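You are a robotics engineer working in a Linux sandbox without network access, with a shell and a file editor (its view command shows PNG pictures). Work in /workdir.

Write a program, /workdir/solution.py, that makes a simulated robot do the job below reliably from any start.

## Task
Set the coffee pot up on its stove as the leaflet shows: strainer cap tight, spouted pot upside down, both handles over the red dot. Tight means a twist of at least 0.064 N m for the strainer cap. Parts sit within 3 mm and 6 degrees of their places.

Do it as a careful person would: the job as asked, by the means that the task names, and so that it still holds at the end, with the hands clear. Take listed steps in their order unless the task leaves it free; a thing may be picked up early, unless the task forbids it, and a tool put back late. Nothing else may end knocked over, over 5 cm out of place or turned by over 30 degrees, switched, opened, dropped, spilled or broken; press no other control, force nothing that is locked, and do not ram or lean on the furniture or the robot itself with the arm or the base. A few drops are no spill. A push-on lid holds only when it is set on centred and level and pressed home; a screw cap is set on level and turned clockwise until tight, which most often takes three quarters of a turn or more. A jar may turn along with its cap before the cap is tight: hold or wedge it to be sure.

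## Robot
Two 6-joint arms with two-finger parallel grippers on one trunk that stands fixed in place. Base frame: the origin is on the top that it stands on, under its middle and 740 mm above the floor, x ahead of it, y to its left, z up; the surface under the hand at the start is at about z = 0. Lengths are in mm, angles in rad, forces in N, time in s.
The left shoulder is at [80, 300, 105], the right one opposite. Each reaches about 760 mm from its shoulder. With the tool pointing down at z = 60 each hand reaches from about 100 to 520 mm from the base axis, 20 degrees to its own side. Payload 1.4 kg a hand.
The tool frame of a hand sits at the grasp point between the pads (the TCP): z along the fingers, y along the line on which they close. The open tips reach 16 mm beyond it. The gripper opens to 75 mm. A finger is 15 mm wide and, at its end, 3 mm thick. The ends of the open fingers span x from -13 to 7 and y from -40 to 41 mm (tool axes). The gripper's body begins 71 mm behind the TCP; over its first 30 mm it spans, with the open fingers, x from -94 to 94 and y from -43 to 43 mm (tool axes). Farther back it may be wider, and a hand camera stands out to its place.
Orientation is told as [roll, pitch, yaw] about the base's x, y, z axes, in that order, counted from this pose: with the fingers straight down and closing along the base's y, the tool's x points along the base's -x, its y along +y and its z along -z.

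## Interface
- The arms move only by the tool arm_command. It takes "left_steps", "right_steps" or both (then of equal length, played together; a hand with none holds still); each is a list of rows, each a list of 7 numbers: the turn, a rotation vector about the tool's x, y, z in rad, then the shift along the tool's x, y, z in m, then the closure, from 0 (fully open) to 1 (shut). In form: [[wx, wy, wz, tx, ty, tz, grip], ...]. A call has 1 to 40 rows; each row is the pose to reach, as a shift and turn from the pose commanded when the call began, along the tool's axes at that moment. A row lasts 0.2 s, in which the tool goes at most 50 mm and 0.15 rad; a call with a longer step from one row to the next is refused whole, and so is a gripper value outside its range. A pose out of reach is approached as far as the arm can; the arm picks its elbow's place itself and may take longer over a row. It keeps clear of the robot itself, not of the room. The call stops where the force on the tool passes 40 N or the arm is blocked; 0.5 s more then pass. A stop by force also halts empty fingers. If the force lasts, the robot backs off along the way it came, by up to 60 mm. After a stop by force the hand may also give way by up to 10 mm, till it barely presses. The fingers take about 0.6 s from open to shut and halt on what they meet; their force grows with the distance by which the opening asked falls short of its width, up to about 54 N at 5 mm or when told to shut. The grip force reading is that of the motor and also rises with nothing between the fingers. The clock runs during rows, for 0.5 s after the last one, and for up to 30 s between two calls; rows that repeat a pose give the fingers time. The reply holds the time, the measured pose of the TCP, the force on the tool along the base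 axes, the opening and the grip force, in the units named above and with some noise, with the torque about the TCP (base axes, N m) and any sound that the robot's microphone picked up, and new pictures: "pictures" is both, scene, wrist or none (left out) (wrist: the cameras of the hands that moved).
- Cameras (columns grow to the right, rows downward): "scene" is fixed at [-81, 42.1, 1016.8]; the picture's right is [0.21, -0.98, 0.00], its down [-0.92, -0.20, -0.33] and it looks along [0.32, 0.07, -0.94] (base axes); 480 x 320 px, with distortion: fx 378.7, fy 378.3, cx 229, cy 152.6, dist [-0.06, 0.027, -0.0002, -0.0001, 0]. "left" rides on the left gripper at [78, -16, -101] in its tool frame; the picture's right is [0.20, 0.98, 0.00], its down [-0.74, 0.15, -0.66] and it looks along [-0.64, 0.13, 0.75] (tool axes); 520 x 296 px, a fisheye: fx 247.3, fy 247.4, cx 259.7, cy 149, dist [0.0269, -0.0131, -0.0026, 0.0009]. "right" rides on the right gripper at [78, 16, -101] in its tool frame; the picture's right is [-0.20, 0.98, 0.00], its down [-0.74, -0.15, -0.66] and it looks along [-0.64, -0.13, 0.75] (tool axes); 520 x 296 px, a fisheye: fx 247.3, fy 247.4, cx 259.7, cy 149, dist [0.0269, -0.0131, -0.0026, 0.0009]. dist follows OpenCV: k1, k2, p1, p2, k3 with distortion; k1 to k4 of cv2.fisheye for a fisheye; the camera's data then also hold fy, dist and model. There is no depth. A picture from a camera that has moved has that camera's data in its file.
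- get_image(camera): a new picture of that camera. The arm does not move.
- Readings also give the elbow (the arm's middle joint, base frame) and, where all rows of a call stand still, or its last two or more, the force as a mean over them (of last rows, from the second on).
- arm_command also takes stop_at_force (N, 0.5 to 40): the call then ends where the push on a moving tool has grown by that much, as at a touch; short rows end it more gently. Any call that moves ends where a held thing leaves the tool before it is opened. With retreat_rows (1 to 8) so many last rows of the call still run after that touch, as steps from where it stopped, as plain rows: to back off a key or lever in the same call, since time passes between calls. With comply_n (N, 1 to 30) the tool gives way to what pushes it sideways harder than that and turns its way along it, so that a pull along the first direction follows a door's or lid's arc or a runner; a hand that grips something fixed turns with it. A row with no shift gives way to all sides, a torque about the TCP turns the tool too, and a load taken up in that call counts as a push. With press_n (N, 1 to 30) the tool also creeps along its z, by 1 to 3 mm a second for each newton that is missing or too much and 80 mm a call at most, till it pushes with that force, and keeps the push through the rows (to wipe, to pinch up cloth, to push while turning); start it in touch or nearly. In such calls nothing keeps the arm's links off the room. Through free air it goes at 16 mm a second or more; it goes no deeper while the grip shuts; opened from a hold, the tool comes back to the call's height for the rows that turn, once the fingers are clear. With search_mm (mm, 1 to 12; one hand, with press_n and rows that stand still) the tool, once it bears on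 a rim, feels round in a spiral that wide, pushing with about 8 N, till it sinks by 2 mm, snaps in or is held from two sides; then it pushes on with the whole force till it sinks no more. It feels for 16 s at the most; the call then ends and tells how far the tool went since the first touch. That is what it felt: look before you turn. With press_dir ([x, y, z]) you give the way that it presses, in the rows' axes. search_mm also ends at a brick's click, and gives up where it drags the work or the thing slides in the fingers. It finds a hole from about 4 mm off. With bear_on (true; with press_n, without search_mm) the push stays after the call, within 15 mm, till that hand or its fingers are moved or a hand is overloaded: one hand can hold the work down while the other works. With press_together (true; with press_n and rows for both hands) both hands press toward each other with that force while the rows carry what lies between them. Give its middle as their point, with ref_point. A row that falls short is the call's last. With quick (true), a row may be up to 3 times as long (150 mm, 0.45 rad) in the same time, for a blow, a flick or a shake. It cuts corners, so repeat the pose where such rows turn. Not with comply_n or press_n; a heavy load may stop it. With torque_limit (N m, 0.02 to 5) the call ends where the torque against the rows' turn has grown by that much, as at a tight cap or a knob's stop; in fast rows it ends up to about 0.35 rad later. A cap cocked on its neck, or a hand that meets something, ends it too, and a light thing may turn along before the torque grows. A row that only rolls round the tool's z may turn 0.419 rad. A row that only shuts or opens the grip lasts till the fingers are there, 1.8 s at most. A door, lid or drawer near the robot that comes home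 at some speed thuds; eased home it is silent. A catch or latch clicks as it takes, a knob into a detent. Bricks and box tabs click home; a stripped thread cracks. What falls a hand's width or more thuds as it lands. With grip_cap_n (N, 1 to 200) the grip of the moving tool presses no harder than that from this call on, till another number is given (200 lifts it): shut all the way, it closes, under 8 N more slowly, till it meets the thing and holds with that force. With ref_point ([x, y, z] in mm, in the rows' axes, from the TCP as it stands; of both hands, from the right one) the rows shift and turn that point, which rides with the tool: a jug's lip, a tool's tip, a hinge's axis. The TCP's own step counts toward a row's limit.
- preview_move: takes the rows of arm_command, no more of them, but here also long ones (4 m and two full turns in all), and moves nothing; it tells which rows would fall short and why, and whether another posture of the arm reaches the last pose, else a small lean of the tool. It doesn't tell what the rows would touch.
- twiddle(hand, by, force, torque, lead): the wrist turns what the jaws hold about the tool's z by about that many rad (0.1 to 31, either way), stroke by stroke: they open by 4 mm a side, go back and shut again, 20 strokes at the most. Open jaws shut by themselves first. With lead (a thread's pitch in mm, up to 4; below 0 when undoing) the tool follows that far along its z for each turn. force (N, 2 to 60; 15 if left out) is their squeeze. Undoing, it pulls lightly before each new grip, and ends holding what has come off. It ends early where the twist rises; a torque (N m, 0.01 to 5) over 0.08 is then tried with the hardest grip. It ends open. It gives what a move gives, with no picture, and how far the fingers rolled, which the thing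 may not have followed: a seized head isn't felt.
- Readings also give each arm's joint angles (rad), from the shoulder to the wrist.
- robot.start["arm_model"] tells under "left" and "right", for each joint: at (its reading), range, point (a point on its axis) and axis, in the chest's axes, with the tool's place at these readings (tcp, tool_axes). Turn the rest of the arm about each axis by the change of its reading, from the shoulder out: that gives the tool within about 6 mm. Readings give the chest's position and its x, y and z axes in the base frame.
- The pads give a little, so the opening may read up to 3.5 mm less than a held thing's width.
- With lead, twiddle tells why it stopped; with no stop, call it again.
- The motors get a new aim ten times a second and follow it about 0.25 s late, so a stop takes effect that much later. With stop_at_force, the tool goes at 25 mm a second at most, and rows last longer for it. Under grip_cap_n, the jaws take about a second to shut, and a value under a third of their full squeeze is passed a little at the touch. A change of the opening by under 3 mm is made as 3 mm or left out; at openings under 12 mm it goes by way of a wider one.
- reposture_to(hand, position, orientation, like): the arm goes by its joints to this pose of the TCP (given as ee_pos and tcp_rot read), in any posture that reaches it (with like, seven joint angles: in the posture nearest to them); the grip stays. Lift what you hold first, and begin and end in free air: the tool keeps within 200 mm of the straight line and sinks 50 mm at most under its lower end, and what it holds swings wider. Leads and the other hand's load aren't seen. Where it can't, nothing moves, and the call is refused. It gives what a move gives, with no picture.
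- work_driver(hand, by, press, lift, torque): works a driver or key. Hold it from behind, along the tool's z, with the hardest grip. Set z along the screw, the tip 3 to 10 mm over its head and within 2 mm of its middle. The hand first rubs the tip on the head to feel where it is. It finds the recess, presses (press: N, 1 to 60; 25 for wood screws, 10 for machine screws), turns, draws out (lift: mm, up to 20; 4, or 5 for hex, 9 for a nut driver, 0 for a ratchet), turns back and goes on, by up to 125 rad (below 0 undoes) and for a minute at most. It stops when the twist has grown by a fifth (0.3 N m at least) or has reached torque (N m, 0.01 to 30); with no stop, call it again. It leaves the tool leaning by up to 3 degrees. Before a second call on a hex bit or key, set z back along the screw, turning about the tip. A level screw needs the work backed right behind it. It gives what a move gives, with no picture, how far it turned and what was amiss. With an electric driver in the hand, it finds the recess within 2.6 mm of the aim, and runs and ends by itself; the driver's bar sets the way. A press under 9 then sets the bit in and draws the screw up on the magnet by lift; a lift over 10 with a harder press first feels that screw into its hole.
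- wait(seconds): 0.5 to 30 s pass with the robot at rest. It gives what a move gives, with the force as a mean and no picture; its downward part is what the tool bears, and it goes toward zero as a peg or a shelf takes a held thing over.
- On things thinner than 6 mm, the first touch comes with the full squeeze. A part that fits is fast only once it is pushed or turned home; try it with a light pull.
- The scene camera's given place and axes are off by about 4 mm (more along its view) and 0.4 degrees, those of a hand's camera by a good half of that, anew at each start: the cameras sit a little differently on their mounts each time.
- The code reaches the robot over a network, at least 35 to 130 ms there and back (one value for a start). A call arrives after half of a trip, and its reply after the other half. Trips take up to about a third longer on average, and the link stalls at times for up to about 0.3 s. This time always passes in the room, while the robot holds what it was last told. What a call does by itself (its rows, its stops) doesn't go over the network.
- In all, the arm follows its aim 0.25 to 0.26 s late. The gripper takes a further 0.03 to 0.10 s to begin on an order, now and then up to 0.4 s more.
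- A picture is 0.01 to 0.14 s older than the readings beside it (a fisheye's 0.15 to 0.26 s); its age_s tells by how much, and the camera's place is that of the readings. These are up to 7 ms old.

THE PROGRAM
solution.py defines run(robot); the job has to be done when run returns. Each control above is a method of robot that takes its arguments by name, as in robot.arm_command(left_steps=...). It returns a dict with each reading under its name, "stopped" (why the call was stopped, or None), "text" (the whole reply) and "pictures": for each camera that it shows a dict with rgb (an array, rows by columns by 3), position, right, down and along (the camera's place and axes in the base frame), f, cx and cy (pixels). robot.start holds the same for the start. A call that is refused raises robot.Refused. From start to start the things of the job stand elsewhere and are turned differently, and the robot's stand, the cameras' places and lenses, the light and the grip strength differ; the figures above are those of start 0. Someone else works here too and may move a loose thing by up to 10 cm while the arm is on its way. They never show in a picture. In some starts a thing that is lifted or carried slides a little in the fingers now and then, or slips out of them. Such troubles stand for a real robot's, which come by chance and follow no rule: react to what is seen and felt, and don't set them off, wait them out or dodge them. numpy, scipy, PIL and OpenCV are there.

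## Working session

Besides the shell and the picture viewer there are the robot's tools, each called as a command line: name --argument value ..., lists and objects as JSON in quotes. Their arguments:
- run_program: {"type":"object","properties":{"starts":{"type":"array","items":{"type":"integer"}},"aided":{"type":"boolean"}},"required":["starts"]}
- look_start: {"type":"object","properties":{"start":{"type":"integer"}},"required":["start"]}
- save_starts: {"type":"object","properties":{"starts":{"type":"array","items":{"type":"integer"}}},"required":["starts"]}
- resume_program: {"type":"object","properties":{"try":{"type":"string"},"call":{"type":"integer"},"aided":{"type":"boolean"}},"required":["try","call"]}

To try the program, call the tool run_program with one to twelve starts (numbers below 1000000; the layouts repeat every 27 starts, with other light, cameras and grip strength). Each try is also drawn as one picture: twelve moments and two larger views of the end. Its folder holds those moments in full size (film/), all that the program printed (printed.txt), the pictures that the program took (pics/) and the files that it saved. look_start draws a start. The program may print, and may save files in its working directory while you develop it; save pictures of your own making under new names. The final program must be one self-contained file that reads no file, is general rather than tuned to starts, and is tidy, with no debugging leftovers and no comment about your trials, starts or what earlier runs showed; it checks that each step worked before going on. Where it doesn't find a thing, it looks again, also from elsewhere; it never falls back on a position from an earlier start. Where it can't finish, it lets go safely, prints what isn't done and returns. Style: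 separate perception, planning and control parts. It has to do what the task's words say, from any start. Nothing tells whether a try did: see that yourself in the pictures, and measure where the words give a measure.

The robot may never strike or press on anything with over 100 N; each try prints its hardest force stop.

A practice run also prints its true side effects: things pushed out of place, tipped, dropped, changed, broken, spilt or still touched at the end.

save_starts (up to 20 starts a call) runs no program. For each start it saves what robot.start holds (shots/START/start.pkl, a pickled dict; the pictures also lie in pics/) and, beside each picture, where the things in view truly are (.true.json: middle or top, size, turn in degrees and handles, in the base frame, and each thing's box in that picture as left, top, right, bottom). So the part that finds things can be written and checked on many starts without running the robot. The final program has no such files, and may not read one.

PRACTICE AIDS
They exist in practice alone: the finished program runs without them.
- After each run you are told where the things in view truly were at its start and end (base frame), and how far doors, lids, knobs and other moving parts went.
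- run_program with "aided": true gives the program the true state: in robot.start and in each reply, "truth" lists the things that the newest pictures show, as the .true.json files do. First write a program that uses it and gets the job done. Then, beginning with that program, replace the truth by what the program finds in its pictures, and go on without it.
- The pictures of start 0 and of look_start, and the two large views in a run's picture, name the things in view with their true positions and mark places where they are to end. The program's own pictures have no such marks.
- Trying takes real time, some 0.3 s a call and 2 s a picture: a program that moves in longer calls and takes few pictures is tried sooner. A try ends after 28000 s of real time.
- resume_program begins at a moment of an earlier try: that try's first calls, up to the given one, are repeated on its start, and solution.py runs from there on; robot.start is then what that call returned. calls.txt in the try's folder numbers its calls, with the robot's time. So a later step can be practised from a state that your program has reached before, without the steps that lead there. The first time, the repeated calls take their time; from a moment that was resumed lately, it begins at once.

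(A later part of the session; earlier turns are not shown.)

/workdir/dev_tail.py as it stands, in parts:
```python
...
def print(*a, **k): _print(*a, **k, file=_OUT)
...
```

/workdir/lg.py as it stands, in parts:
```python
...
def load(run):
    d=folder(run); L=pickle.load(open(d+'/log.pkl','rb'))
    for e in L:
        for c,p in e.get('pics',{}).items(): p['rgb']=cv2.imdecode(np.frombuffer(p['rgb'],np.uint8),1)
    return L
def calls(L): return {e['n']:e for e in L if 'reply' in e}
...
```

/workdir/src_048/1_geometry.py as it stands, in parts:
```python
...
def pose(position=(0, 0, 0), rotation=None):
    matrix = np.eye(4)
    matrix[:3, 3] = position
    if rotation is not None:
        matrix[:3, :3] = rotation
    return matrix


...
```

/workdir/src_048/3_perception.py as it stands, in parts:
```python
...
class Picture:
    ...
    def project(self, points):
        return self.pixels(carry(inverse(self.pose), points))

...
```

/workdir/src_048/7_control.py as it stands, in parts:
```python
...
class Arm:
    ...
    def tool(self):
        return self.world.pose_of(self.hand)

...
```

View /workdir/runs/048_start139/film.png

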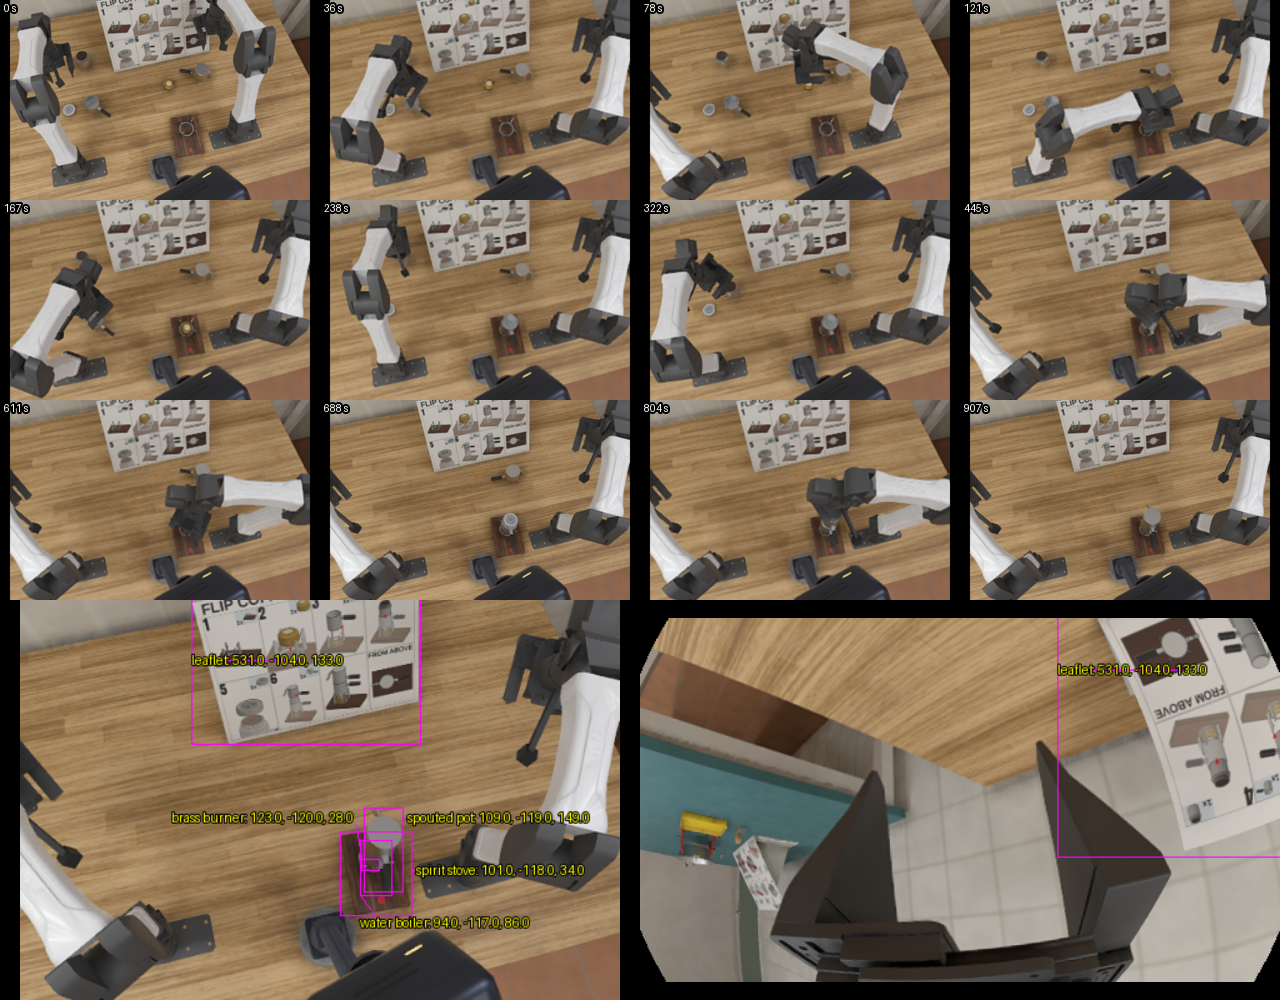

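View /workdir/runs/048_start128/film.png

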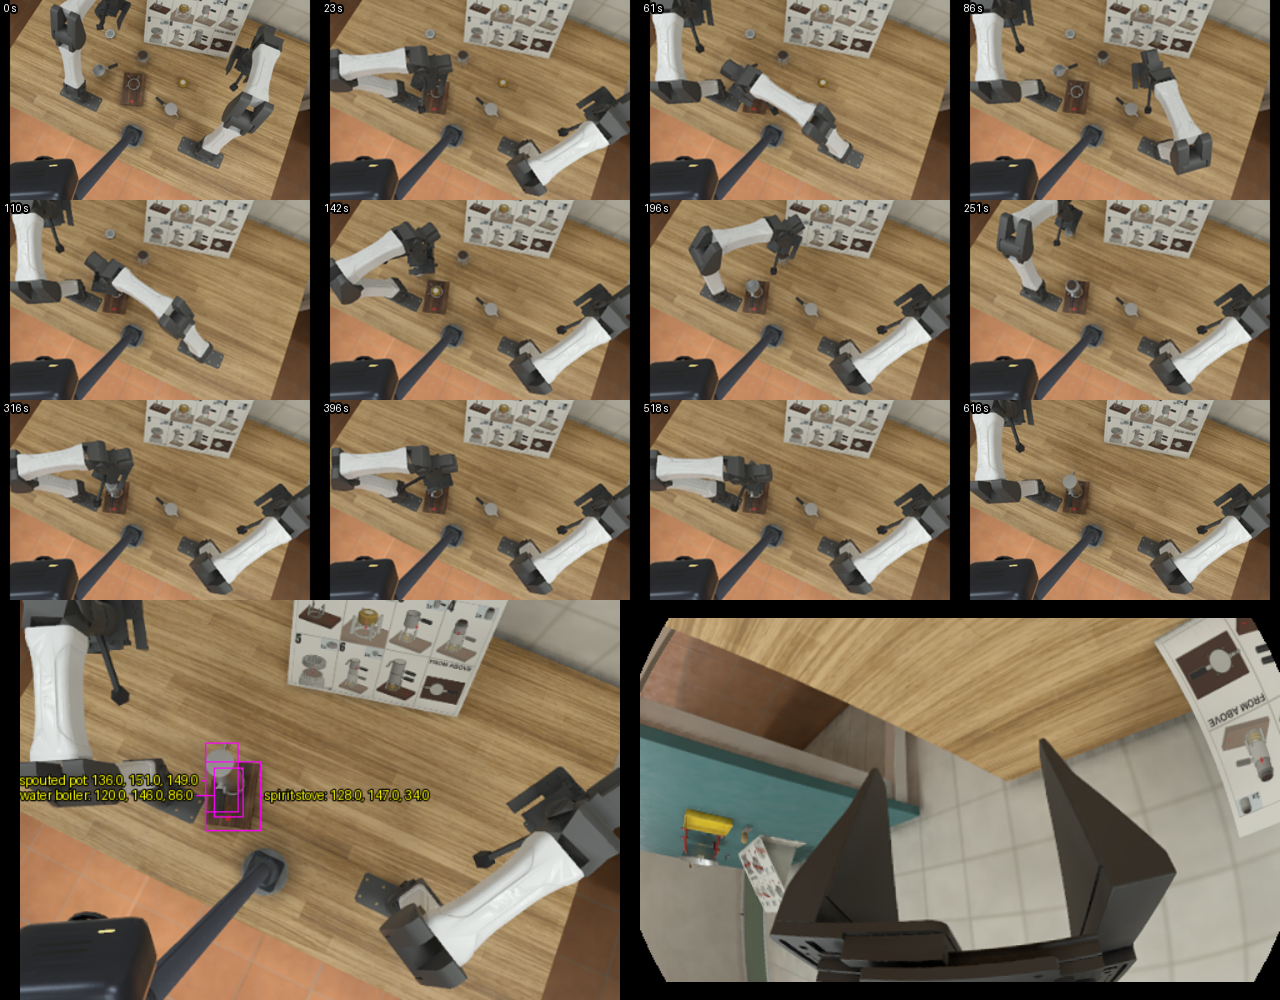

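```bash
cd /workdir && head -c 1500 runs/048_start128/calls.txt; echo; echo ...; sed -n '195,200p' runs/048_start128/calls.txt | cut -c1-400; ls runs/048_start128/pics | head -12; ls runs/048_start128/pics | wc -l; ls runs/048_start128/film; cat t_tw.py; python3 t_tw.py 45 46 47 | cut -c1-170
```

```text
1 1.8 s reposture_to
2 4.6 s arm_command
3 5.5 s reposture_to
4 8.3 s arm_command
5 8.5 s get_image
6 13.4 s arm_command
7 17.0 s arm_command
8 19.6 s arm_command
9 22.7 s arm_command
10 28.4 s arm_command
11 32.3 s arm_command
12 37.1 s arm_command
13 41.4 s arm_command
14 45.1 s arm_command
15 48.5 s arm_command
16 52.2 s arm_command
17 55.2 s arm_command
18 60.7 s arm_command
19 63.3 s arm_command
20 66.4 s arm_command
21 69.8 s arm_command
22 73.5 s arm_command
23 76.7 s arm_command
24 80.5 s arm_command
25 86.0 s arm_command
26 88.3 s arm_command
27 91.3 s arm_command
28 93.0 s arm_command
29 95.1 s arm_command
30 98.0 s arm_command
31 104.0 s arm_command
32 106.3 s arm_command
33 108.3 s arm_command
34 109.8 s arm_command
35 111.3 s arm_command
36 113.4 s arm_command
37 115.5 s arm_command
38 117.9 s arm_command
39 120.2 s arm_command
40 122.5 s arm_command
41 124.6 s arm_command
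42 126.5 s arm_command
43 128.2 s arm_command
44 131.8 s arm_command
45 137.9 s arm_command
46 142.4 s arm_command
47 144.9 s arm_command
48 147.0 s arm_command
49 150.5 s arm_command
50 152.2 s arm_command
51 154.1 s arm_command
52 156.8 s arm_command
53 164.4 s arm_command
54 166.9 s arm_command
55 168.8 s arm_command
56 170.9 s arm_command
57 173.0 s arm_command
58 175.4 s arm_command
59 176.9 s arm_command
60 180.1 s arm_command
61 185.3 s arm_command
62 189.6 s arm_command
63 191.9 s arm_command
64 194.8 s arm_command
65 196.5 s arm_command
66 198.4 s arm_command
67 200.2 s arm_command
68 
...
195 519.2 s arm_command
196 520.8 s arm_command
197 522.5 s arm_command
198 524.6 s arm_command
199 526.0 s arm_command
200 530.3 s arm_command
000_left.json
000_left.png
000_right.json
000_right.png
000_scene.json
000_scene.png
006_scene.json
006_scene.png
007_left.json
007_left.png
008_left.json
008_left.png
238
00_0s.png
01_23s.png
02_61s.png
03_86s.png
04_110s.png
05_142s.png
06_196s.png
07_251s.png
08_316s.png
09_396s.png
10_518s.png
11_616s.png
import glob,re,sys
for d in sorted(glob.glob('runs/%03d_start*'%int(sys.argv[1]))):
    t=open(d+'/log.txt').read().splitlines(); P=[(int(l.split()[0][1:]),float(l.split()[3])) for l in t if ' press twist' in l]
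    groups=[[P[0]]] if P else []
    for a,b in zip(P,P[1:]):
        if b[0]-a[0]>2: groups.append([])
        groups[-1].append(b)
    free=sorted(x for g in groups[:-1] for _,x in g[:2])
    print(d[5:],len(groups),'free %.2f'%free[len(free)//2] if free else '', '|',' | '.join(' '.join('%.2f'%x for _,x in g) for g in groups[-2:]))
045_start100 7 free 0.05 | 0.05 | 0.05 0.09 0.12 0.12 0.22 0.19 0.21
045_start101 6 free 0.02 | 0.02 0.02 0.06 0.10 | 0.10 0.10 0.10 0.12 0.26 0.23 0.22
045_start102 7 free 0.05 | 0.04 | 0.07 0.09 0.10 0.09 0.20 0.17 0.22
045_start103 6 free 0.05 | 0.09 0.03 0.07 0.07 0.06 0.03 0.10 | 0.09 0.10 0.07 0.16 0.18 0.19 0.20
045_start104 6 free 0.04 | 0.07 -0.03 0.04 0.04 0.07 0.05 0.05 | 0.04 0.10 0.10 0.14 0.24 0.20 0.23
045_start93 6 free 0.04 | 0.06 0.08 0.07 0.07 | 0.07 0.07 0.13 0.19 0.16 0.19 0.24
045_start94 7 free 0.04 | 0.04 0.05 0.05 0.06 | 0.12 0.13 0.14 0.15 0.20 0.23 0.19
045_start95 6 free 0.04 | 0.06 0.04 0.04 0.05 0.06 0.06 0.11 | 0.05 0.08 0.05 0.06 0.15 0.22 0.22
045_start96 7 free 0.06 | 0.11 | 0.10 0.14 0.12 0.21 0.24 0.21 0.21
045_start97 7 free 0.04 | 0.02 0.08 0.06 0.08 | 0.04 0.08 0.14 0.07 0.15 0.21 0.25
045_start98 7 free 0.06 | 0.06 | 0.09 0.15 0.12 0.14 0.19 0.26 0.22
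045_start99 7 free 0.06 | 0.05 0.06 0.07 0.12 | 0.10 0.13 0.12 0.17 0.21 0.20 0.20
```

```bash
cd /workdir && cp solution.py final_048.py && python3 - <<'E'
import glob,re,os
for d in sorted(glob.glob('runs/048_start*')):
    ns=sorted({int(os.path.basename(p)[:3]) for p in glob.glob(d+'/pics/*.png')})
    print(d[5:],[(a,b) for a,b in zip(ns,ns[1:]) if b-a>=6 and a>10])
E
cat pv.py | head -20; python3 pv.py 48_128 7 22
```

```text
048_start128 [(131, 145), (145, 160), (160, 175), (175, 189), (189, 204), (204, 214), (214, 227)]
048_start129 [(81, 87), (119, 127), (179, 186), (218, 235), (237, 254), (256, 273), (274, 291), (291, 300), (300, 313)]
048_start130 [(131, 148), (149, 166), (166, 183), (184, 201), (202, 215), (215, 228), (265, 271)]
048_start131 [(141, 158), (160, 177), (178, 195), (195, 212), (214, 227), (228, 241), (266, 272)]
048_start132 [(129, 144), (146, 160), (162, 176), (177, 192), (193, 207), (209, 218), (218, 231), (257, 264)]
048_start133 [(83, 90), (154, 167), (167, 181), (181, 194), (194, 207), (207, 220), (220, 233), (235, 243), (243, 256)]
048_start134 [(151, 166), (166, 182), (183, 198), (200, 215), (216, 231), (231, 238), (239, 251)]
048_start135 [(135, 153), (153, 171), (171, 188), (190, 207), (208, 218), (220, 233)]
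048_start136 [(132, 147), (150, 165), (165, 180), (180, 194), (197, 211), (212, 222), (223, 236)]
048_start137 [(142, 160), (161, 179), (180, 197), (200, 217), (218, 228), (229, 242)]
048_start138 [(79, 87), (151, 165), (166, 181), (182, 196), (196, 211), (211, 225), (225, 235), (237, 250), (263, 270)]
048_start139 [(127, 135), (185, 200), (200, 215), (217, 232), (234, 249), (250, 265), (267, 274), (274, 286), (368, 374)]
import sys,glob,cv2,numpy as np
from vis import grid
run=sys.argv[1].split('_'); d='runs/%03d_start%s/pics/'%(int(run[0]),run[1]); a,b=int(sys.argv[2]),int(sys.argv[3])
fs=[f for f in sorted(glob.glob(d+'*.png')) if a<=int(f.split('/')[-1].split('_')[0])<=b and (len(sys.argv)>4 or 'scene' not in f)][:15]
ims=[]
for f in fs:
    im=cv2.resize(cv2.imread(f),(520,296)); cv2.putText(im,f.split('/')[-1][:-4],(40,20),0,.6,(255,0,255),2); ims.append(im)
cv2.imwrite('v/a.png',grid(ims,3))
```

```bash
cd /workdir && sed -n '160,200p' runs/048_start128/calls.txt | awk '{d=$2-p; p=$2; printf "%s:%.1f ", $1, d}'; echo; ls runs/048_start128/pics/*.png | xargs -n1 basename | cut -c1-5 | tr '\n' ' '
```

```text
160:437.1 161:2.5 162:2.4 163:1.3 164:2.2 165:7.5 166:1.5 167:1.8 168:2.7 169:2.2 170:2.2 171:2.3 172:1.0 173:2.1 174:4.2 175:1.7 176:1.9 177:2.4 178:1.9 179:1.8 180:1.8 181:1.9 182:1.8 183:1.9 184:1.2 185:2.0 186:2.7 187:4.0 188:4.2 189:1.8 190:4.3 191:1.7 192:1.9 193:2.1 194:1.7 195:1.5 196:1.6 197:1.7 198:2.1 199:1.4 200:4.3 
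000_l 000_r 000_s 006_s 007_l 008_l 010_l 011_l 013_l 015_l 016_l 018_l 019_l 021_l 022_l 025_r 027_r 028_r 030_r 031_r 033_r 034_r 036_r 038_r 039_r 042_r 043_r 045_r 047_r 048_r 049_r 051_r 052_r 053_r 054_r 056_r 057_r 058_r 062_r 065_l 067_l 068_l 069_l 072_l 073_l 074_l 076_l 077_l 078_l 079_l 083_l 086_l 087_l 088_l 089_l 092_l 093_l 094_l 096_l 097_l 098_l 099_l 100_l 101_l 103_l 104_l 107_l 108_l 110_l 111_l 112_l 114_l 115_l 117_l 118_l 119_l 120_l 121_l 123_l 126_l 127_l 128_l 130_l 131_l 145_l 160_l 175_l 189_l 204_l 214_l 227_l 228_l 229_l 230_l 231_l 233_l 234_l 235_l 237_l 238_l 239_l 242_l 243_l 245_r 249_l 250_l 251_l 253_l 254_l 256_l 258_l 259_l 260_l 261_l 262_l 263_l 266_l 268_r 269_r 
```

View /workdir/v/a.png

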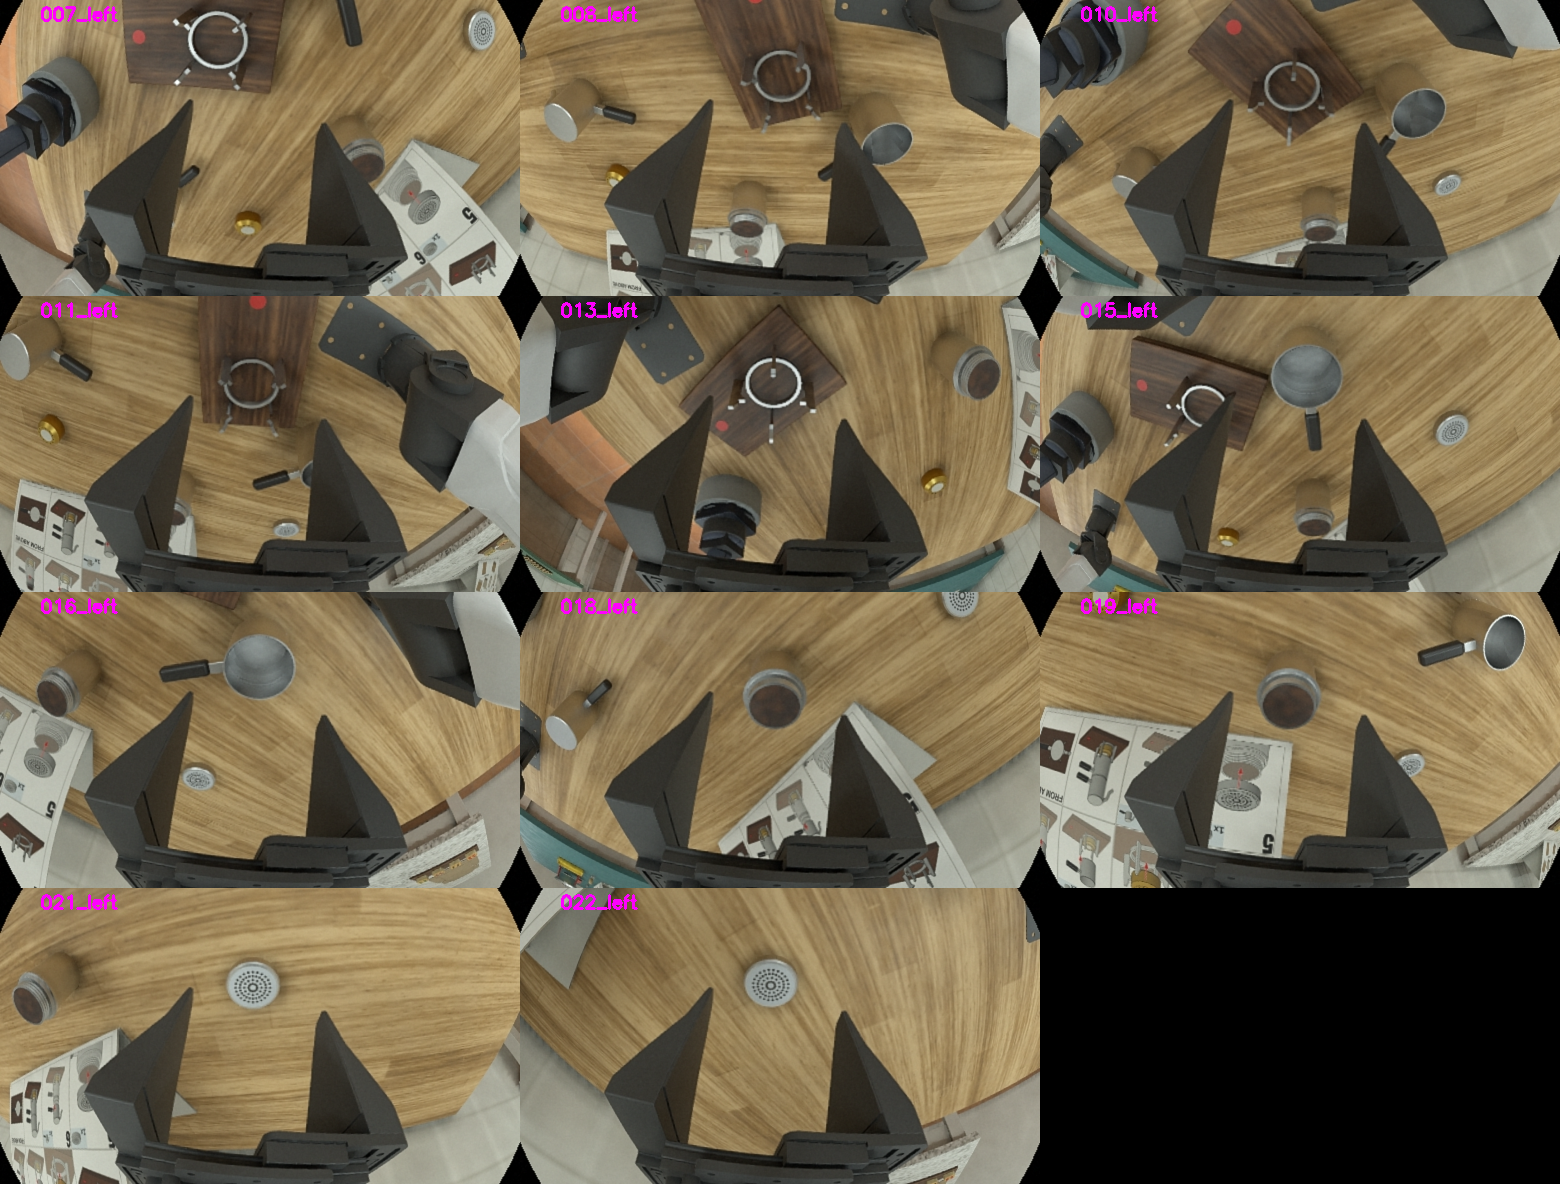

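```bash
cd /workdir && cat runs/048_start128/pics/227_left.json | cut -c1-600; echo; wc -l runs/048_start128/calls.txt; tail -2 runs/048_start128/calls.txt; python3 - <<'E'
import json,glob
for f in sorted(glob.glob('runs/048_start128/pics/0[0-4]*_[lr]*.json')):
    j=json.load(open(f)); print(f[-14:],[round(x) for x in j['position']],j.get('time_s'),end=' ; ')
E
```

```text
{"position": [60.1, 179.3, 251.1], "right": [0.3455, 0.9377, -0.0371], "down": [0.6219, -0.1991, 0.7574], "along": [0.7028, -0.2848, -0.6519], "f": 247.3, "cx": 259.7, "cy": 149.0, "fy": 247.4, "dist": [0.0269, -0.0131, -0.0026, 0.0009], "model": "fisheye", "age_s": 0.249}

226 runs/048_start128/calls.txt
225 609.7 s arm_command
226 616.0 s arm_command
/000_left.json [321, 279, 216] None ; 000_right.json [321, -280, 229] None ; /007_left.json [170, 202, 238] None ; /008_left.json [43, 144, 234] None ; /010_left.json [44, 196, 234] None ; /011_left.json [37, 112, 237] None ; /013_left.json [195, 241, 236] None ; /015_left.json [137, 318, 231] None ; /016_left.json [131, 209, 230] None ; /018_left.json [264, 191, 234] None ; /019_left.json [232, 72, 234] None ; /021_left.json [284, 341, 207] None ; /022_left.json [333, 227, 206] None ; 025_right.json [103, 11, 214] None ; 027_right.json [177, -5, 220] None ; 028_right.json [66, 28, 220] None ; 030_right.json [210, -121, 223] None ; 031_right.json [298, -214, 218] None ; 033_right.json [85, -170, 241] None ; 034_right.json [200, -218, 238] None ; 036_right.json [192, -167, 165] None ; 038_right.json [209, -157, 120] None ; 039_right.json [216, -152, 97] None ; 042_right.json [216, -152, 97] None ; 043_right.json [216, -152, 122] None ; 045_right.json [183, 32, 187] None ; 047_right.json [182, 33, 176] None ; 048_right.json [182, 33, 171] None ; 049_right.json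 [182, 32, 173] None ; 
```

```bash
cd /workdir && python3 - <<'E'
import json,cv2,numpy as np,glob,os
ns={}; exec(open('final_048.py').read(),ns)
for n in ('007_left','008_left','010_left'):
    f='runs/048_start128/pics/'+n; j=json.load(open(f+'.json')); j['rgb']=cv2.imread(f+'.png')[...,::-1]
    p=ns['Picture'](j); tool=p.pose@ns['inverse'](ns['CAMERA_IN_TOOL']['left'])
    print(n,'ring if at first place',p.project(np.array([[213,98,21.]])).round(),'if at last place',p.project(np.array([[148,154,21.]])).round(),'tcp z',tool[2,3].round())
# last tightening stroke: seven presses of like length, then relax (short), open, rise
for d in sorted(glob.glob('runs/048_start*')):
    L=[l.split() for l in open(d+'/calls.txt')]; t=np.diff([0]+[float(l[1]) for l in L])
    short=[k+1 for k in range(9,len(t)-3) if t[k]<1.75 and all(1.55<x<2.9 for x in t[k-7:k])]
    print(d[5:],len(L),short)
E
cat > probe.py <<'E'
def run(robot):
    s = robot.start
    for hand in ("left", "right"):
        if s[hand + "_gripper_width"] < 70:
            print(hand, "width", s[hand + "_gripper_width"], "twist", s[hand + "_wrist_torque"][2], "Fz", s[hand + "_wrist_force"][2])
            for t in robot.get_image(camera=hand).get("truth") or []:
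                if "cap" in t["name"] or "basket" in t["name"]:
                    print(t["name"], t["centre"], t["foot_top_z"], t["tilt"])
E
```

```text
007_left ring if at first place [[253.  89.]] if at last place [[212.   9.]] tcp z 139.0
008_left ring if at first place [[227. 128.]] if at last place [[280.  76.]] tcp z 138.0
010_left ring if at first place [[247. 143.]] if at last place [[270.  80.]] tcp z 138.0
048_start128 226 [43, 79, 111, 124, 137, 150, 163, 184]
048_start129 311 [51, 136, 192, 210, 227, 244, 266]
048_start130 251 [44, 82, 113, 129, 144, 160, 174, 186]
048_start131 259 [45, 87, 121, 138, 154, 169, 184, 197]
048_start132 241 [43, 81, 111, 125, 139, 153, 167, 188, 189]
048_start133 254 [46, 102, 130, 142, 154, 166, 178, 190, 209, 211, 227]
048_start134 236 [55, 100, 130, 144, 159, 174, 189, 207, 208]
048_start135 236 [47, 84, 116, 132, 148, 165, 190]
048_start136 231 [43, 80, 112, 128, 141, 154, 169, 192]
048_start137 239 [52, 94, 123, 140, 157, 175, 199, 235]
048_start138 251 [44, 128, 142, 156, 169, 182, 205]
048_start139 351 [46, 128, 160, 174, 189, 205, 220, 240, 279, 280, 294, 312]
```

```bash
cd /workdir && for p in 129:266 130:186 131:197 132:188 133:209 134:207 135:190 136:192 137:199 138:205 139:240; do s=${p%:*}; n=${p#*:}; echo -n "$s  "; awk -v n=$n '{d=$2-p; p=$2; if ($1>=n-10 && $1<=n+5) printf "%s:%.1f ", $1, d}' runs/048_start$s/calls.txt; echo; done; cp probe.py solution.py
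```

```text
129  256:4.6 257:1.5 258:2.0 259:2.4 260:1.8 261:1.8 262:1.8 263:1.8 264:1.8 265:1.8 266:1.4 267:2.0 268:2.8 269:4.3 270:5.0 271:1.7 
130  176:6.4 177:1.6 178:1.8 179:2.4 180:1.7 181:1.8 182:1.8 183:1.7 184:1.8 185:1.8 186:1.4 187:2.1 188:2.4 189:4.4 190:2.7 191:1.7 
131  187:1.6 188:1.4 189:1.8 190:2.5 191:1.8 192:1.7 193:1.8 194:1.8 195:1.7 196:1.8 197:1.3 198:1.8 199:2.6 200:4.3 201:2.8 202:1.7 
132  178:2.1 179:4.2 180:1.4 181:1.8 182:2.3 183:1.8 184:1.7 185:1.8 186:1.7 187:1.8 188:1.7 189:1.4 190:2.1 191:2.4 192:4.1 193:3.5 
133  199:1.2 200:2.0 201:3.8 202:1.6 203:1.8 204:2.4 205:1.9 206:1.8 207:1.8 208:1.8 209:1.7 210:1.8 211:1.4 212:2.2 213:2.4 214:4.1 
134  197:2.0 198:1.4 199:1.5 200:1.8 201:2.5 202:1.8 203:1.8 204:1.7 205:1.8 206:1.8 207:1.7 208:1.4 209:1.8 210:2.3 211:4.4 212:3.1 
135  180:1.7 181:1.5 182:1.8 183:2.4 184:1.8 185:1.8 186:1.8 187:1.8 188:1.8 189:1.9 190:1.4 191:1.8 192:2.4 193:4.4 194:3.9 195:2.7 
136  182:1.8 183:1.5 184:1.8 185:2.6 186:1.8 187:1.8 188:1.9 189:1.8 190:1.8 191:1.9 192:1.4 193:2.2 194:2.5 195:4.3 196:3.3 197:1.8 
137  189:1.5 190:1.5 191:1.8 192:2.7 193:1.8 194:1.9 195:1.8 196:1.9 197:1.8 198:1.9 199:1.6 200:2.0 201:2.7 202:4.4 203:3.9 204:1.8 
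138  195:1.7 196:1.5 197:1.8 198:2.4 199:1.8 200:1.8 201:1.8 202:1.8 203:1.8 204:1.9 205:1.3 206:2.1 207:2.6 208:3.5 209:3.8 210:3.2 
139  230:2.1 231:1.5 232:1.8 233:2.4 234:1.8 235:1.8 236:1.8 237:2.0 238:1.8 239:1.8 240:1.4 241:2.0 242:2.7 243:4.7 244:4.5 245:11.3 
```

resume_program --try "048_start128" --call 183 --aided true

```text
start 128: the program ran to its end; ended at 490 s after 1 calls; force stops 0; side effects: pot cap is still touched; picture: runs/049_start128/film.png
truly, at the start (base frame, mm): spirit stove middle [193.0, 91.0, 34.0], turned -160.0 degrees; brass burner middle [316.0, -103.0, 12.0], turned 171.0 degrees; water boiler middle [220.0, 241.0, 30.0], turned -42.0 degrees; coffee basket middle [344.0, 112.0, 34.0], turned 43.0 degrees; spouted pot middle [177.0, -90.0, 30.0], turned 71.0 degrees; strainer cap middle [400.0, 321.0, 6.0], turned 112.0 degrees; leaflet middle [572.0, -31.0, 133.0], turned -77.0 degrees
truly, at the end (base frame, mm): spirit stove middle [128.0, 147.0, 34.0], turned -162.0 degrees; brass burner middle [148.0, 154.0, 28.0], turned -109.0 degrees; water boiler middle [119.0, 147.0, 86.0], turned -164.0 degrees; coffee basket middle [148.0, 156.0, 100.0], turned -33.0 degrees; spouted pot middle [177.0, -90.0, 30.0], turned 71.0 degrees; strainer cap middle [148.0, 156.0, 130.0], turned 36.0 degrees
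left width 49.2 twist 0.18 Fz 21.0
coffee basket [148.0, 156.0, 100.0] [66.0, 134.0] 0
strainer cap [148.0, 156.0, 130.0] [124.0, 137.0] 0
```

resume_program --try "048_start129" --call 265 --aided true

```text
start 129: the program ran to its end; ended at 742 s after 1 calls; force stops 0; side effects: pot cap is still touched; picture: runs/050_start129/film.png
truly, at the start (base frame, mm): spirit stove middle [174.0, 70.0, 34.0], turned 7.0 degrees; brass burner middle [308.0, 139.0, 12.0], turned 14.0 degrees; water boiler middle [420.0, 357.0, 30.0], turned -6.0 degrees; coffee basket middle [307.0, 222.0, 34.0], turned -133.0 degrees; spouted pot middle [365.0, -109.0, 30.0], turned 96.0 degrees; strainer cap middle [155.0, 299.0, 6.0], turned 63.0 degrees; leaflet middle [580.0, 65.0, 133.0], turned -98.0 degrees
truly, at the end (base frame, mm): spirit stove middle [174.0, 70.0, 34.0], turned 7.0 degrees; brass burner middle [152.0, 67.0, 28.0], turned -6.0 degrees; water boiler middle [182.0, 71.0, 86.0], turned 4.0 degrees; coffee basket middle [152.0, 70.0, 100.0], turned 140.0 degrees; spouted pot middle [365.0, -109.0, 30.0], turned 96.0 degrees; strainer cap middle [152.0, 70.0, 130.0], turned 56.0 degrees; leaflet middle [580.0, 65.0, 133.0], turned -98.0 degrees
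left width 49.2 twist 0.21 Fz 22.6
coffee basket [152.0, 70.0, 100.0] [66.0, 134.0] 0
strainer cap [152.0, 70.0, 130.0] [124.0, 137.0] 0
```

resume_program --try "048_start130" --call 185 --aided true

```text
start 130: the program ran to its end; ended at 478 s after 1 calls; force stops 0; side effects: pot cap is still touched; picture: runs/051_start130/film.png
truly, at the start (base frame, mm): spirit stove middle [283.0, 166.0, 34.0], turned -79.0 degrees; brass burner middle [356.0, 358.0, 12.0], turned 90.0 degrees; water boiler middle [407.0, 488.0, 30.0], turned -42.0 degrees; coffee basket middle [576.0, 269.0, 34.0], turned 84.0 degrees; spouted pot middle [166.0, 41.0, 30.0], turned 96.0 degrees; strainer cap middle [444.0, 205.0, 6.0], turned 29.0 degrees; leaflet middle [546.0, -90.0, 133.0], turned -140.0 degrees
truly, at the end (base frame, mm): spirit stove middle [283.0, 166.0, 34.0], turned -79.0 degrees; brass burner middle [280.0, 187.0, 28.0], turned 11.0 degrees; water boiler middle [282.0, 158.0, 86.0], turned -83.0 degrees; coffee basket middle [279.0, 189.0, 100.0], turned 31.0 degrees; spouted pot middle [166.0, 41.0, 30.0], turned 96.0 degrees; strainer cap middle [279.0, 189.0, 130.0], turned -57.0 degrees; leaflet middle [546.0, -90.0, 133.0], turned -140.0 degrees
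left width 49.2 twist 0.21 Fz 22.9
coffee basket [279.0, 189.0, 100.0] [66.0, 134.0] 0
strainer cap [279.0, 189.0, 130.0] [124.0, 137.0] 0
```

resume_program --try "048_start131" --call 196 --aided true

```text
start 131: the program ran to its end; ended at 514 s after 1 calls; force stops 0; side effects: pot cap is still touched; picture: runs/052_start131/film.png
truly, at the start (base frame, mm): spirit stove middle [265.0, -71.0, 34.0], turned 160.0 degrees; brass burner middle [393.0, -172.0, 12.0], turned 92.0 degrees; water boiler middle [261.0, 246.0, 30.0], turned 58.0 degrees; coffee basket middle [152.0, 78.0, 34.0], turned 176.0 degrees; spouted pot middle [206.0, -217.0, 30.0], turned 15.0 degrees; strainer cap middle [288.0, 395.0, 6.0], turned -48.0 degrees; leaflet middle [529.0, 119.0, 133.0], turned -97.0 degrees
truly, at the end (base frame, mm): spirit stove middle [265.0, -71.0, 34.0], turned 160.0 degrees; brass burner middle [286.0, -77.0, 28.0], turned 72.0 degrees; water boiler middle [258.0, -65.0, 86.0], turned 153.0 degrees; coffee basket middle [284.0, -79.0, 100.0], turned 119.0 degrees; spouted pot middle [206.0, -217.0, 30.0], turned 15.0 degrees; strainer cap middle [284.0, -79.0, 130.0], turned -154.0 degrees; leaflet middle [529.0, 119.0, 133.0], turned -97.0 degrees
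right width 49.0 twist 0.24 Fz 23.1
coffee basket [284.0, -79.0, 100.0] [66.0, 134.0] 0
strainer cap [284.0, -79.0, 130.0] [124.0, 137.0] 0
```

resume_program --try "048_start132" --call 188 --aided true

```text
start 132: the program ran to its end; ended at 478 s after 1 calls; force stops 0; side effects: pot cap is still touched; picture: runs/053_start132/film.png
truly, at the start (base frame, mm): spirit stove middle [248.0, 26.0, 34.0], turned -15.0 degrees; brass burner middle [408.0, -47.0, 12.0], turned 136.0 degrees; water boiler middle [320.0, 370.0, 30.0], turned 83.0 degrees; coffee basket middle [306.0, 169.0, 34.0], turned -101.0 degrees; spouted pot middle [175.0, -185.0, 30.0], turned 31.0 degrees; strainer cap middle [447.0, 203.0, 6.0], turned 93.0 degrees; leaflet middle [580.0, -69.0, 133.0], turned -89.0 degrees
truly, at the end (base frame, mm): spirit stove middle [249.0, 26.0, 34.0], turned -15.0 degrees; brass burner middle [227.0, 31.0, 28.0], turned -159.0 degrees; water boiler middle [256.0, 20.0, 86.0], turned -23.0 degrees; coffee basket middle [229.0, 31.0, 100.0], turned -171.0 degrees; spouted pot middle [175.0, -185.0, 30.0], turned 31.0 degrees; strainer cap middle [229.0, 31.0, 130.0], turned 72.0 degrees; leaflet middle [580.0, -69.0, 133.0], turned -89.0 degrees
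left width 49.4 twist 0.2 Fz 21.8
coffee basket [229.0, 31.0, 100.0] [66.0, 134.0] 0
strainer cap [229.0, 31.0, 130.0] [124.0, 137.0] 0
```

resume_program --try "048_start133" --call 210 --aided true

```text
start 133: the program ran to its end; ended at 543 s after 1 calls; force stops 0; side effects: pot cap is still touched; picture: runs/054_start133/film.png
truly, at the start (base frame, mm): spirit stove middle [218.0, 178.0, 34.0], turned -176.0 degrees; brass burner middle [77.0, 84.0, 12.0], turned -173.0 degrees; water boiler middle [382.0, 74.0, 30.0], turned -37.0 degrees; coffee basket middle [326.0, 417.0, 34.0], turned 11.0 degrees; spouted pot middle [325.0, -93.0, 30.0], turned 113.0 degrees; strainer cap middle [300.0, 552.0, 6.0], turned -79.0 degrees; leaflet middle [571.0, 21.0, 133.0], turned -87.0 degrees
truly, at the end (base frame, mm): spirit stove middle [218.0, 178.0, 34.0], turned -177.0 degrees; brass burner middle [240.0, 179.0, 28.0], turned -119.0 degrees; water boiler middle [211.0, 177.0, 86.0], turned -176.0 degrees; coffee basket middle [242.0, 179.0, 100.0], turned -38.0 degrees; spouted pot middle [403.0, -105.0, 30.0], turned 108.0 degrees; strainer cap middle [242.0, 179.0, 130.0], turned -128.0 degrees; leaflet middle [571.0, 21.0, 133.0], turned -87.0 degrees
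left width 49.1 twist 0.23 Fz 23.2
coffee basket [242.0, 179.0, 100.0] [66.0, 134.0] 0
strainer cap [242.0, 179.0, 130.0] [124.0, 137.0] 0
```

resume_program --try "048_start134" --call 207 --aided true

```text
start 134: the program ran to its end; ended at 526 s after 1 calls; force stops 0; side effects: pot cap is still touched; picture: runs/055_start134/film.png
truly, at the start (base frame, mm): spirit stove middle [181.0, 5.0, 34.0], turned -157.0 degrees; brass burner middle [338.0, -4.0, 12.0], turned 36.0 degrees; water boiler middle [262.0, 167.0, 30.0], turned 33.0 degrees; coffee basket middle [308.0, -159.0, 34.0], turned 118.0 degrees; spouted pot middle [217.0, -384.0, 30.0], turned 78.0 degrees; strainer cap middle [299.0, 330.0, 6.0], turned 154.0 degrees; leaflet middle [554.0, -151.0, 133.0], turned -79.0 degrees
truly, at the end (base frame, mm): spirit stove middle [182.0, 5.0, 34.0], turned -157.0 degrees; brass burner middle [202.0, 13.0, 28.0], turned -41.0 degrees; water boiler middle [173.0, 2.0, 86.0], turned -160.0 degrees; coffee basket middle [200.0, 13.0, 100.0], turned 167.0 degrees; spouted pot middle [217.0, -384.0, 30.0], turned 78.0 degrees; strainer cap middle [200.0, 13.0, 130.0], turned 52.0 degrees; leaflet middle [554.0, -151.0, 133.0], turned -79.0 degrees
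left width 49.6 twist 0.16 Fz 24.0
coffee basket [200.0, 13.0, 100.0] [66.0, 134.0] 0
strainer cap [200.0, 13.0, 130.0] [124.0, 137.0] 0
```

resume_program --try "048_start135" --call 189 --aided true

```text
start 135: the program ran to its end; ended at 505 s after 1 calls; force stops 0; side effects: pot cap is still touched; picture: runs/056_start135/film.png
truly, at the start (base frame, mm): spirit stove middle [192.0, 37.0, 34.0], turned -153.0 degrees; brass burner middle [121.0, -139.0, 12.0], turned -110.0 degrees; water boiler middle [306.0, 482.0, 30.0], turned 114.0 degrees; coffee basket middle [293.0, 298.0, 34.0], turned 109.0 degrees; spouted pot middle [334.0, -28.0, 30.0], turned 87.0 degrees; strainer cap middle [400.0, 223.0, 6.0], turned 168.0 degrees; leaflet middle [624.0, 47.0, 133.0], turned -81.0 degrees
truly, at the end (base frame, mm): spirit stove middle [192.0, 37.0, 34.0], turned -153.0 degrees; brass burner middle [211.0, 47.0, 28.0], turned -113.0 degrees; water boiler middle [183.0, 35.0, 86.0], turned -153.0 degrees; coffee basket middle [209.0, 48.0, 100.0], turned 40.0 degrees; spouted pot middle [334.0, -28.0, 30.0], turned 87.0 degrees; strainer cap middle [209.0, 49.0, 130.0], turned 90.0 degrees; leaflet middle [624.0, 47.0, 133.0], turned -81.0 degrees
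left width 49.1 twist 0.23 Fz 23.7
coffee basket [209.0, 48.0, 100.0] [66.0, 134.0] 0
strainer cap [209.0, 49.0, 130.0] [124.0, 137.0] 0
```

resume_program --try "048_start136" --call 191 --aided true

```text
start 136: the program ran to its end; ended at 497 s after 1 calls; force stops 0; side effects: pot cap is still touched; picture: runs/057_start136/film.png
truly, at the start (base frame, mm): spirit stove middle [143.0, 92.0, 34.0], turned 98.0 degrees; brass burner middle [341.0, -121.0, 12.0], turned -50.0 degrees; water boiler middle [291.0, 65.0, 30.0], turned 70.0 degrees; coffee basket middle [266.0, 242.0, 34.0], turned 114.0 degrees; spouted pot middle [171.0, -64.0, 30.0], turned 165.0 degrees; strainer cap middle [442.0, 293.0, 6.0], turned -19.0 degrees; leaflet middle [612.0, 154.0, 133.0], turned -87.0 degrees
truly, at the end (base frame, mm): spirit stove middle [143.0, 92.0, 34.0], turned 98.0 degrees; brass burner middle [146.0, 70.0, 28.0], turned -42.0 degrees; water boiler middle [144.0, 102.0, 86.0], turned 93.0 degrees; coffee basket middle [146.0, 73.0, 100.0], turned 38.0 degrees; spouted pot middle [171.0, -64.0, 30.0], turned 165.0 degrees; strainer cap middle [146.0, 73.0, 130.0], turned -95.0 degrees
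left width 49.0 twist 0.22 Fz 21.9
coffee basket [146.0, 73.0, 100.0] [66.0, 134.0] 0
strainer cap [146.0, 73.0, 130.0] [124.0, 137.0] 0
```

resume_program --try "048_start137" --call 198 --aided true

```text
start 137: the program ran to its end; ended at 540 s after 1 calls; force stops 0; side effects: pot basket is still touched; pot cap is still touched; picture: runs/058_start137/film.png
truly, at the start (base frame, mm): spirit stove middle [200.0, -3.0, 34.0], turned -29.0 degrees; brass burner middle [382.0, 7.0, 12.0], turned 130.0 degrees; water boiler middle [265.0, 200.0, 30.0], turned 175.0 degrees; coffee basket middle [434.0, 244.0, 34.0], turned -159.0 degrees; spouted pot middle [361.0, -299.0, 30.0], turned -157.0 degrees; strainer cap middle [309.0, 412.0, 6.0], turned -91.0 degrees; leaflet middle [606.0, 40.0, 133.0], turned -89.0 degrees
truly, at the end (base frame, mm): spirit stove middle [200.0, -3.0, 34.0], turned -29.0 degrees; brass burner middle [181.0, 7.0, 28.0], turned -40.0 degrees; water boiler middle [207.0, -8.0, 86.0], turned -33.0 degrees; coffee basket middle [182.0, 9.0, 100.0], turned 113.0 degrees; spouted pot middle [361.0, -299.0, 30.0], turned -157.0 degrees; strainer cap middle [182.0, 9.0, 130.0], turned -179.0 degrees; leaflet middle [606.0, 40.0, 133.0], turned -89.0 degrees
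left width 49.5 twist 0.17 Fz 23.7
coffee basket [182.0, 9.0, 100.0] [66.0, 134.0] 0
strainer cap [182.0, 9.0, 130.0] [124.0, 137.0] 0
```

resume_program --try "048_start138" --call 204 --aided true

```text
start 138: the program ran to its end; ended at 534 s after 1 calls; force stops 0; side effects: pot cap is still touched; picture: runs/059_start138/film.png
truly, at the start (base frame, mm): spirit stove middle [357.0, 209.0, 34.0], turned -119.0 degrees; brass burner middle [321.0, -8.0, 12.0], turned -66.0 degrees; water boiler middle [120.0, 145.0, 30.0], turned -69.0 degrees; coffee basket middle [196.0, 342.0, 34.0], turned -144.0 degrees; spouted pot middle [262.0, -189.0, 30.0], turned -119.0 degrees; strainer cap middle [346.0, 411.0, 6.0], turned 28.0 degrees; leaflet middle [569.0, 206.0, 133.0], turned -88.0 degrees
truly, at the end (base frame, mm): spirit stove middle [357.0, 209.0, 34.0], turned -119.0 degrees; brass burner middle [367.0, 228.0, 28.0], turned -96.0 degrees; water boiler middle [353.0, 202.0, 86.0], turned -120.0 degrees; coffee basket middle [368.0, 228.0, 100.0], turned -172.0 degrees; spouted pot middle [262.0, -189.0, 30.0], turned -119.0 degrees; strainer cap middle [368.0, 228.0, 130.0], turned 10.0 degrees; leaflet middle [569.0, 206.0, 133.0], turned -88.0 degrees
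left width 49.0 twist 0.26 Fz 22.6
coffee basket [368.0, 228.0, 100.0] [66.0, 134.0] 0
strainer cap [368.0, 228.0, 130.0] [124.0, 137.0] 0
```

resume_program --try "048_start139" --call 239 --aided true

```text
start 139: the program ran to its end; ended at 638 s after 1 calls; force stops 0; side effects: pot cap is still touched; picture: runs/060_start139/film.png
truly, at the start (base frame, mm): spirit stove middle [101.0, -118.0, 34.0], turned 176.0 degrees; brass burner middle [319.0, -102.0, 12.0], turned -10.0 degrees; water boiler middle [272.0, 188.0, 30.0], turned -138.0 degrees; coffee basket middle [501.0, 218.0, 34.0], turned 147.0 degrees; spouted pot middle [340.0, -229.0, 30.0], turned 65.0 degrees; strainer cap middle [305.0, 307.0, 6.0], turned -69.0 degrees; leaflet middle [531.0, -104.0, 133.0], turned -89.0 degrees
truly, at the end (base frame, mm): spirit stove middle [101.0, -118.0, 34.0], turned 176.0 degrees; brass burner middle [123.0, -120.0, 28.0], turned 6.0 degrees; water boiler middle [93.0, -118.0, 86.0], turned 174.0 degrees; coffee basket middle [124.0, -121.0, 100.0], turned 133.0 degrees; spouted pot middle [340.0, -229.0, 30.0], turned 65.0 degrees; strainer cap middle [124.0, -121.0, 130.0], turned 173.0 degrees; leaflet middle [531.0, -104.0, 133.0], turned -89.0 degrees
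right width 49.0 twist 0.21 Fz 22.3
coffee basket [124.0, -121.0, 100.0] [66.0, 134.0] 0
strainer cap [124.0, -121.0, 130.0] [124.0, 137.0] 0
```

```bash
cd /workdir && cmp solution.py probe.py && echo "probe in place" && cmp final_048.py runs/048_start139/solution.py && echo "final copy intact"
```

```text
probe in place
final copy intact
```

resume_program --try "048_start137" --call 196 --aided true

```text
start 137: the program ran to its end; ended at 536 s after 1 calls; force stops 0; side effects: pot basket is still touched; pot cap is still touched; picture: runs/061_start137/film.png
truly, at the start (base frame, mm): spirit stove middle [200.0, -3.0, 34.0], turned -29.0 degrees; brass burner middle [382.0, 7.0, 12.0], turned 130.0 degrees; water boiler middle [265.0, 200.0, 30.0], turned 175.0 degrees; coffee basket middle [434.0, 244.0, 34.0], turned -159.0 degrees; spouted pot middle [361.0, -299.0, 30.0], turned -157.0 degrees; strainer cap middle [309.0, 412.0, 6.0], turned -91.0 degrees; leaflet middle [606.0, 40.0, 133.0], turned -89.0 degrees
truly, at the end (base frame, mm): spirit stove middle [200.0, -3.0, 34.0], turned -29.0 degrees; brass burner middle [181.0, 7.0, 28.0], turned -40.0 degrees; water boiler middle [207.0, -7.0, 86.0], turned -30.0 degrees; coffee basket middle [181.0, 9.0, 100.0], turned 121.0 degrees; spouted pot middle [361.0, -299.0, 30.0], turned -157.0 degrees; strainer cap middle [181.0, 9.0, 130.0], turned -170.0 degrees; leaflet middle [606.0, 40.0, 133.0], turned -89.0 degrees
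left width 49.5 twist 0.17 Fz 23.4
coffee basket [181.0, 9.0, 100.0] [66.0, 134.0] 0
strainer cap [181.0, 9.0, 130.0] [124.0, 137.0] 0
```

```bash
cd /workdir && cp final_048.py solution.py && cmp solution.py runs/048_start128/solution.py && echo restored && wc -l solution.py
```

```text
restored
2801 solution.py
```

```bash
cd /workdir && cp probe.py solution.py && awk '{d=$2-p; p=$2; if ($1>=102 && $1<=125) printf "%s:%.1f ", $1, d}' runs/048_start137/calls.txt
```

```text
102:8.2 103:1.9 104:1.9 105:2.2 106:2.1 107:1.4 108:2.5 109:4.6 110:2.7 111:1.5 112:1.8 113:2.7 114:2.2 115:2.3 116:2.2 117:2.3 118:2.2 119:2.3 120:2.2 121:2.3 122:2.2 123:1.2 124:2.1 125:5.2 
```

resume_program --try "048_start137" --call 110 --aided true

```text
start 137: the program ran to its end; ended at 330 s after 0 calls; force stops 0; side effects: none; picture: runs/062_start137/film.png
truly, at the start (base frame, mm): spirit stove middle [200.0, -3.0, 34.0], turned -29.0 degrees; brass burner middle [382.0, 7.0, 12.0], turned 130.0 degrees; water boiler middle [265.0, 200.0, 30.0], turned 175.0 degrees; coffee basket middle [434.0, 244.0, 34.0], turned -159.0 degrees; spouted pot middle [361.0, -299.0, 30.0], turned -157.0 degrees; strainer cap middle [309.0, 412.0, 6.0], turned -91.0 degrees; leaflet middle [606.0, 40.0, 133.0], turned -89.0 degrees
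truly, at the end (base frame, mm): spirit stove middle [200.0, -3.0, 34.0], turned -29.0 degrees; brass burner middle [181.0, 6.0, 28.0], turned -40.0 degrees; water boiler middle [207.0, -6.0, 86.0], turned -27.0 degrees; coffee basket middle [181.0, 8.0, 100.0], turned 130.0 degrees; spouted pot middle [361.0, -299.0, 30.0], turned -157.0 degrees; strainer cap middle [181.0, 8.0, 136.0], turned -161.0 degrees; leaflet middle [606.0, 40.0, 133.0], turned -89.0 degrees
```

resume_program --try "048_start137" --call 194 --aided true

```text
start 137: the program ran to its end; ended at 532 s after 1 calls; force stops 0; side effects: pot cap is still touched; picture: runs/063_start137/film.png
truly, at the start (base frame, mm): spirit stove middle [200.0, -3.0, 34.0], turned -29.0 degrees; brass burner middle [382.0, 7.0, 12.0], turned 130.0 degrees; water boiler middle [265.0, 200.0, 30.0], turned 175.0 degrees; coffee basket middle [434.0, 244.0, 34.0], turned -159.0 degrees; spouted pot middle [361.0, -299.0, 30.0], turned -157.0 degrees; strainer cap middle [309.0, 412.0, 6.0], turned -91.0 degrees; leaflet middle [606.0, 40.0, 133.0], turned -89.0 degrees
truly, at the end (base frame, mm): spirit stove middle [200.0, -3.0, 34.0], turned -29.0 degrees; brass burner middle [181.0, 7.0, 28.0], turned -40.0 degrees; water boiler middle [208.0, -6.0, 86.0], turned -29.0 degrees; coffee basket middle [181.0, 9.0, 100.0], turned 127.0 degrees; spouted pot middle [361.0, -299.0, 30.0], turned -157.0 degrees; strainer cap middle [181.0, 9.0, 130.0], turned -162.0 degrees; leaflet middle [606.0, 40.0, 133.0], turned -89.0 degrees
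left width 49.5 twist 0.08 Fz 23.2
coffee basket [181.0, 9.0, 100.0] [66.0, 134.0] 0
strainer cap [181.0, 9.0, 130.0] [124.0, 137.0] 0
```

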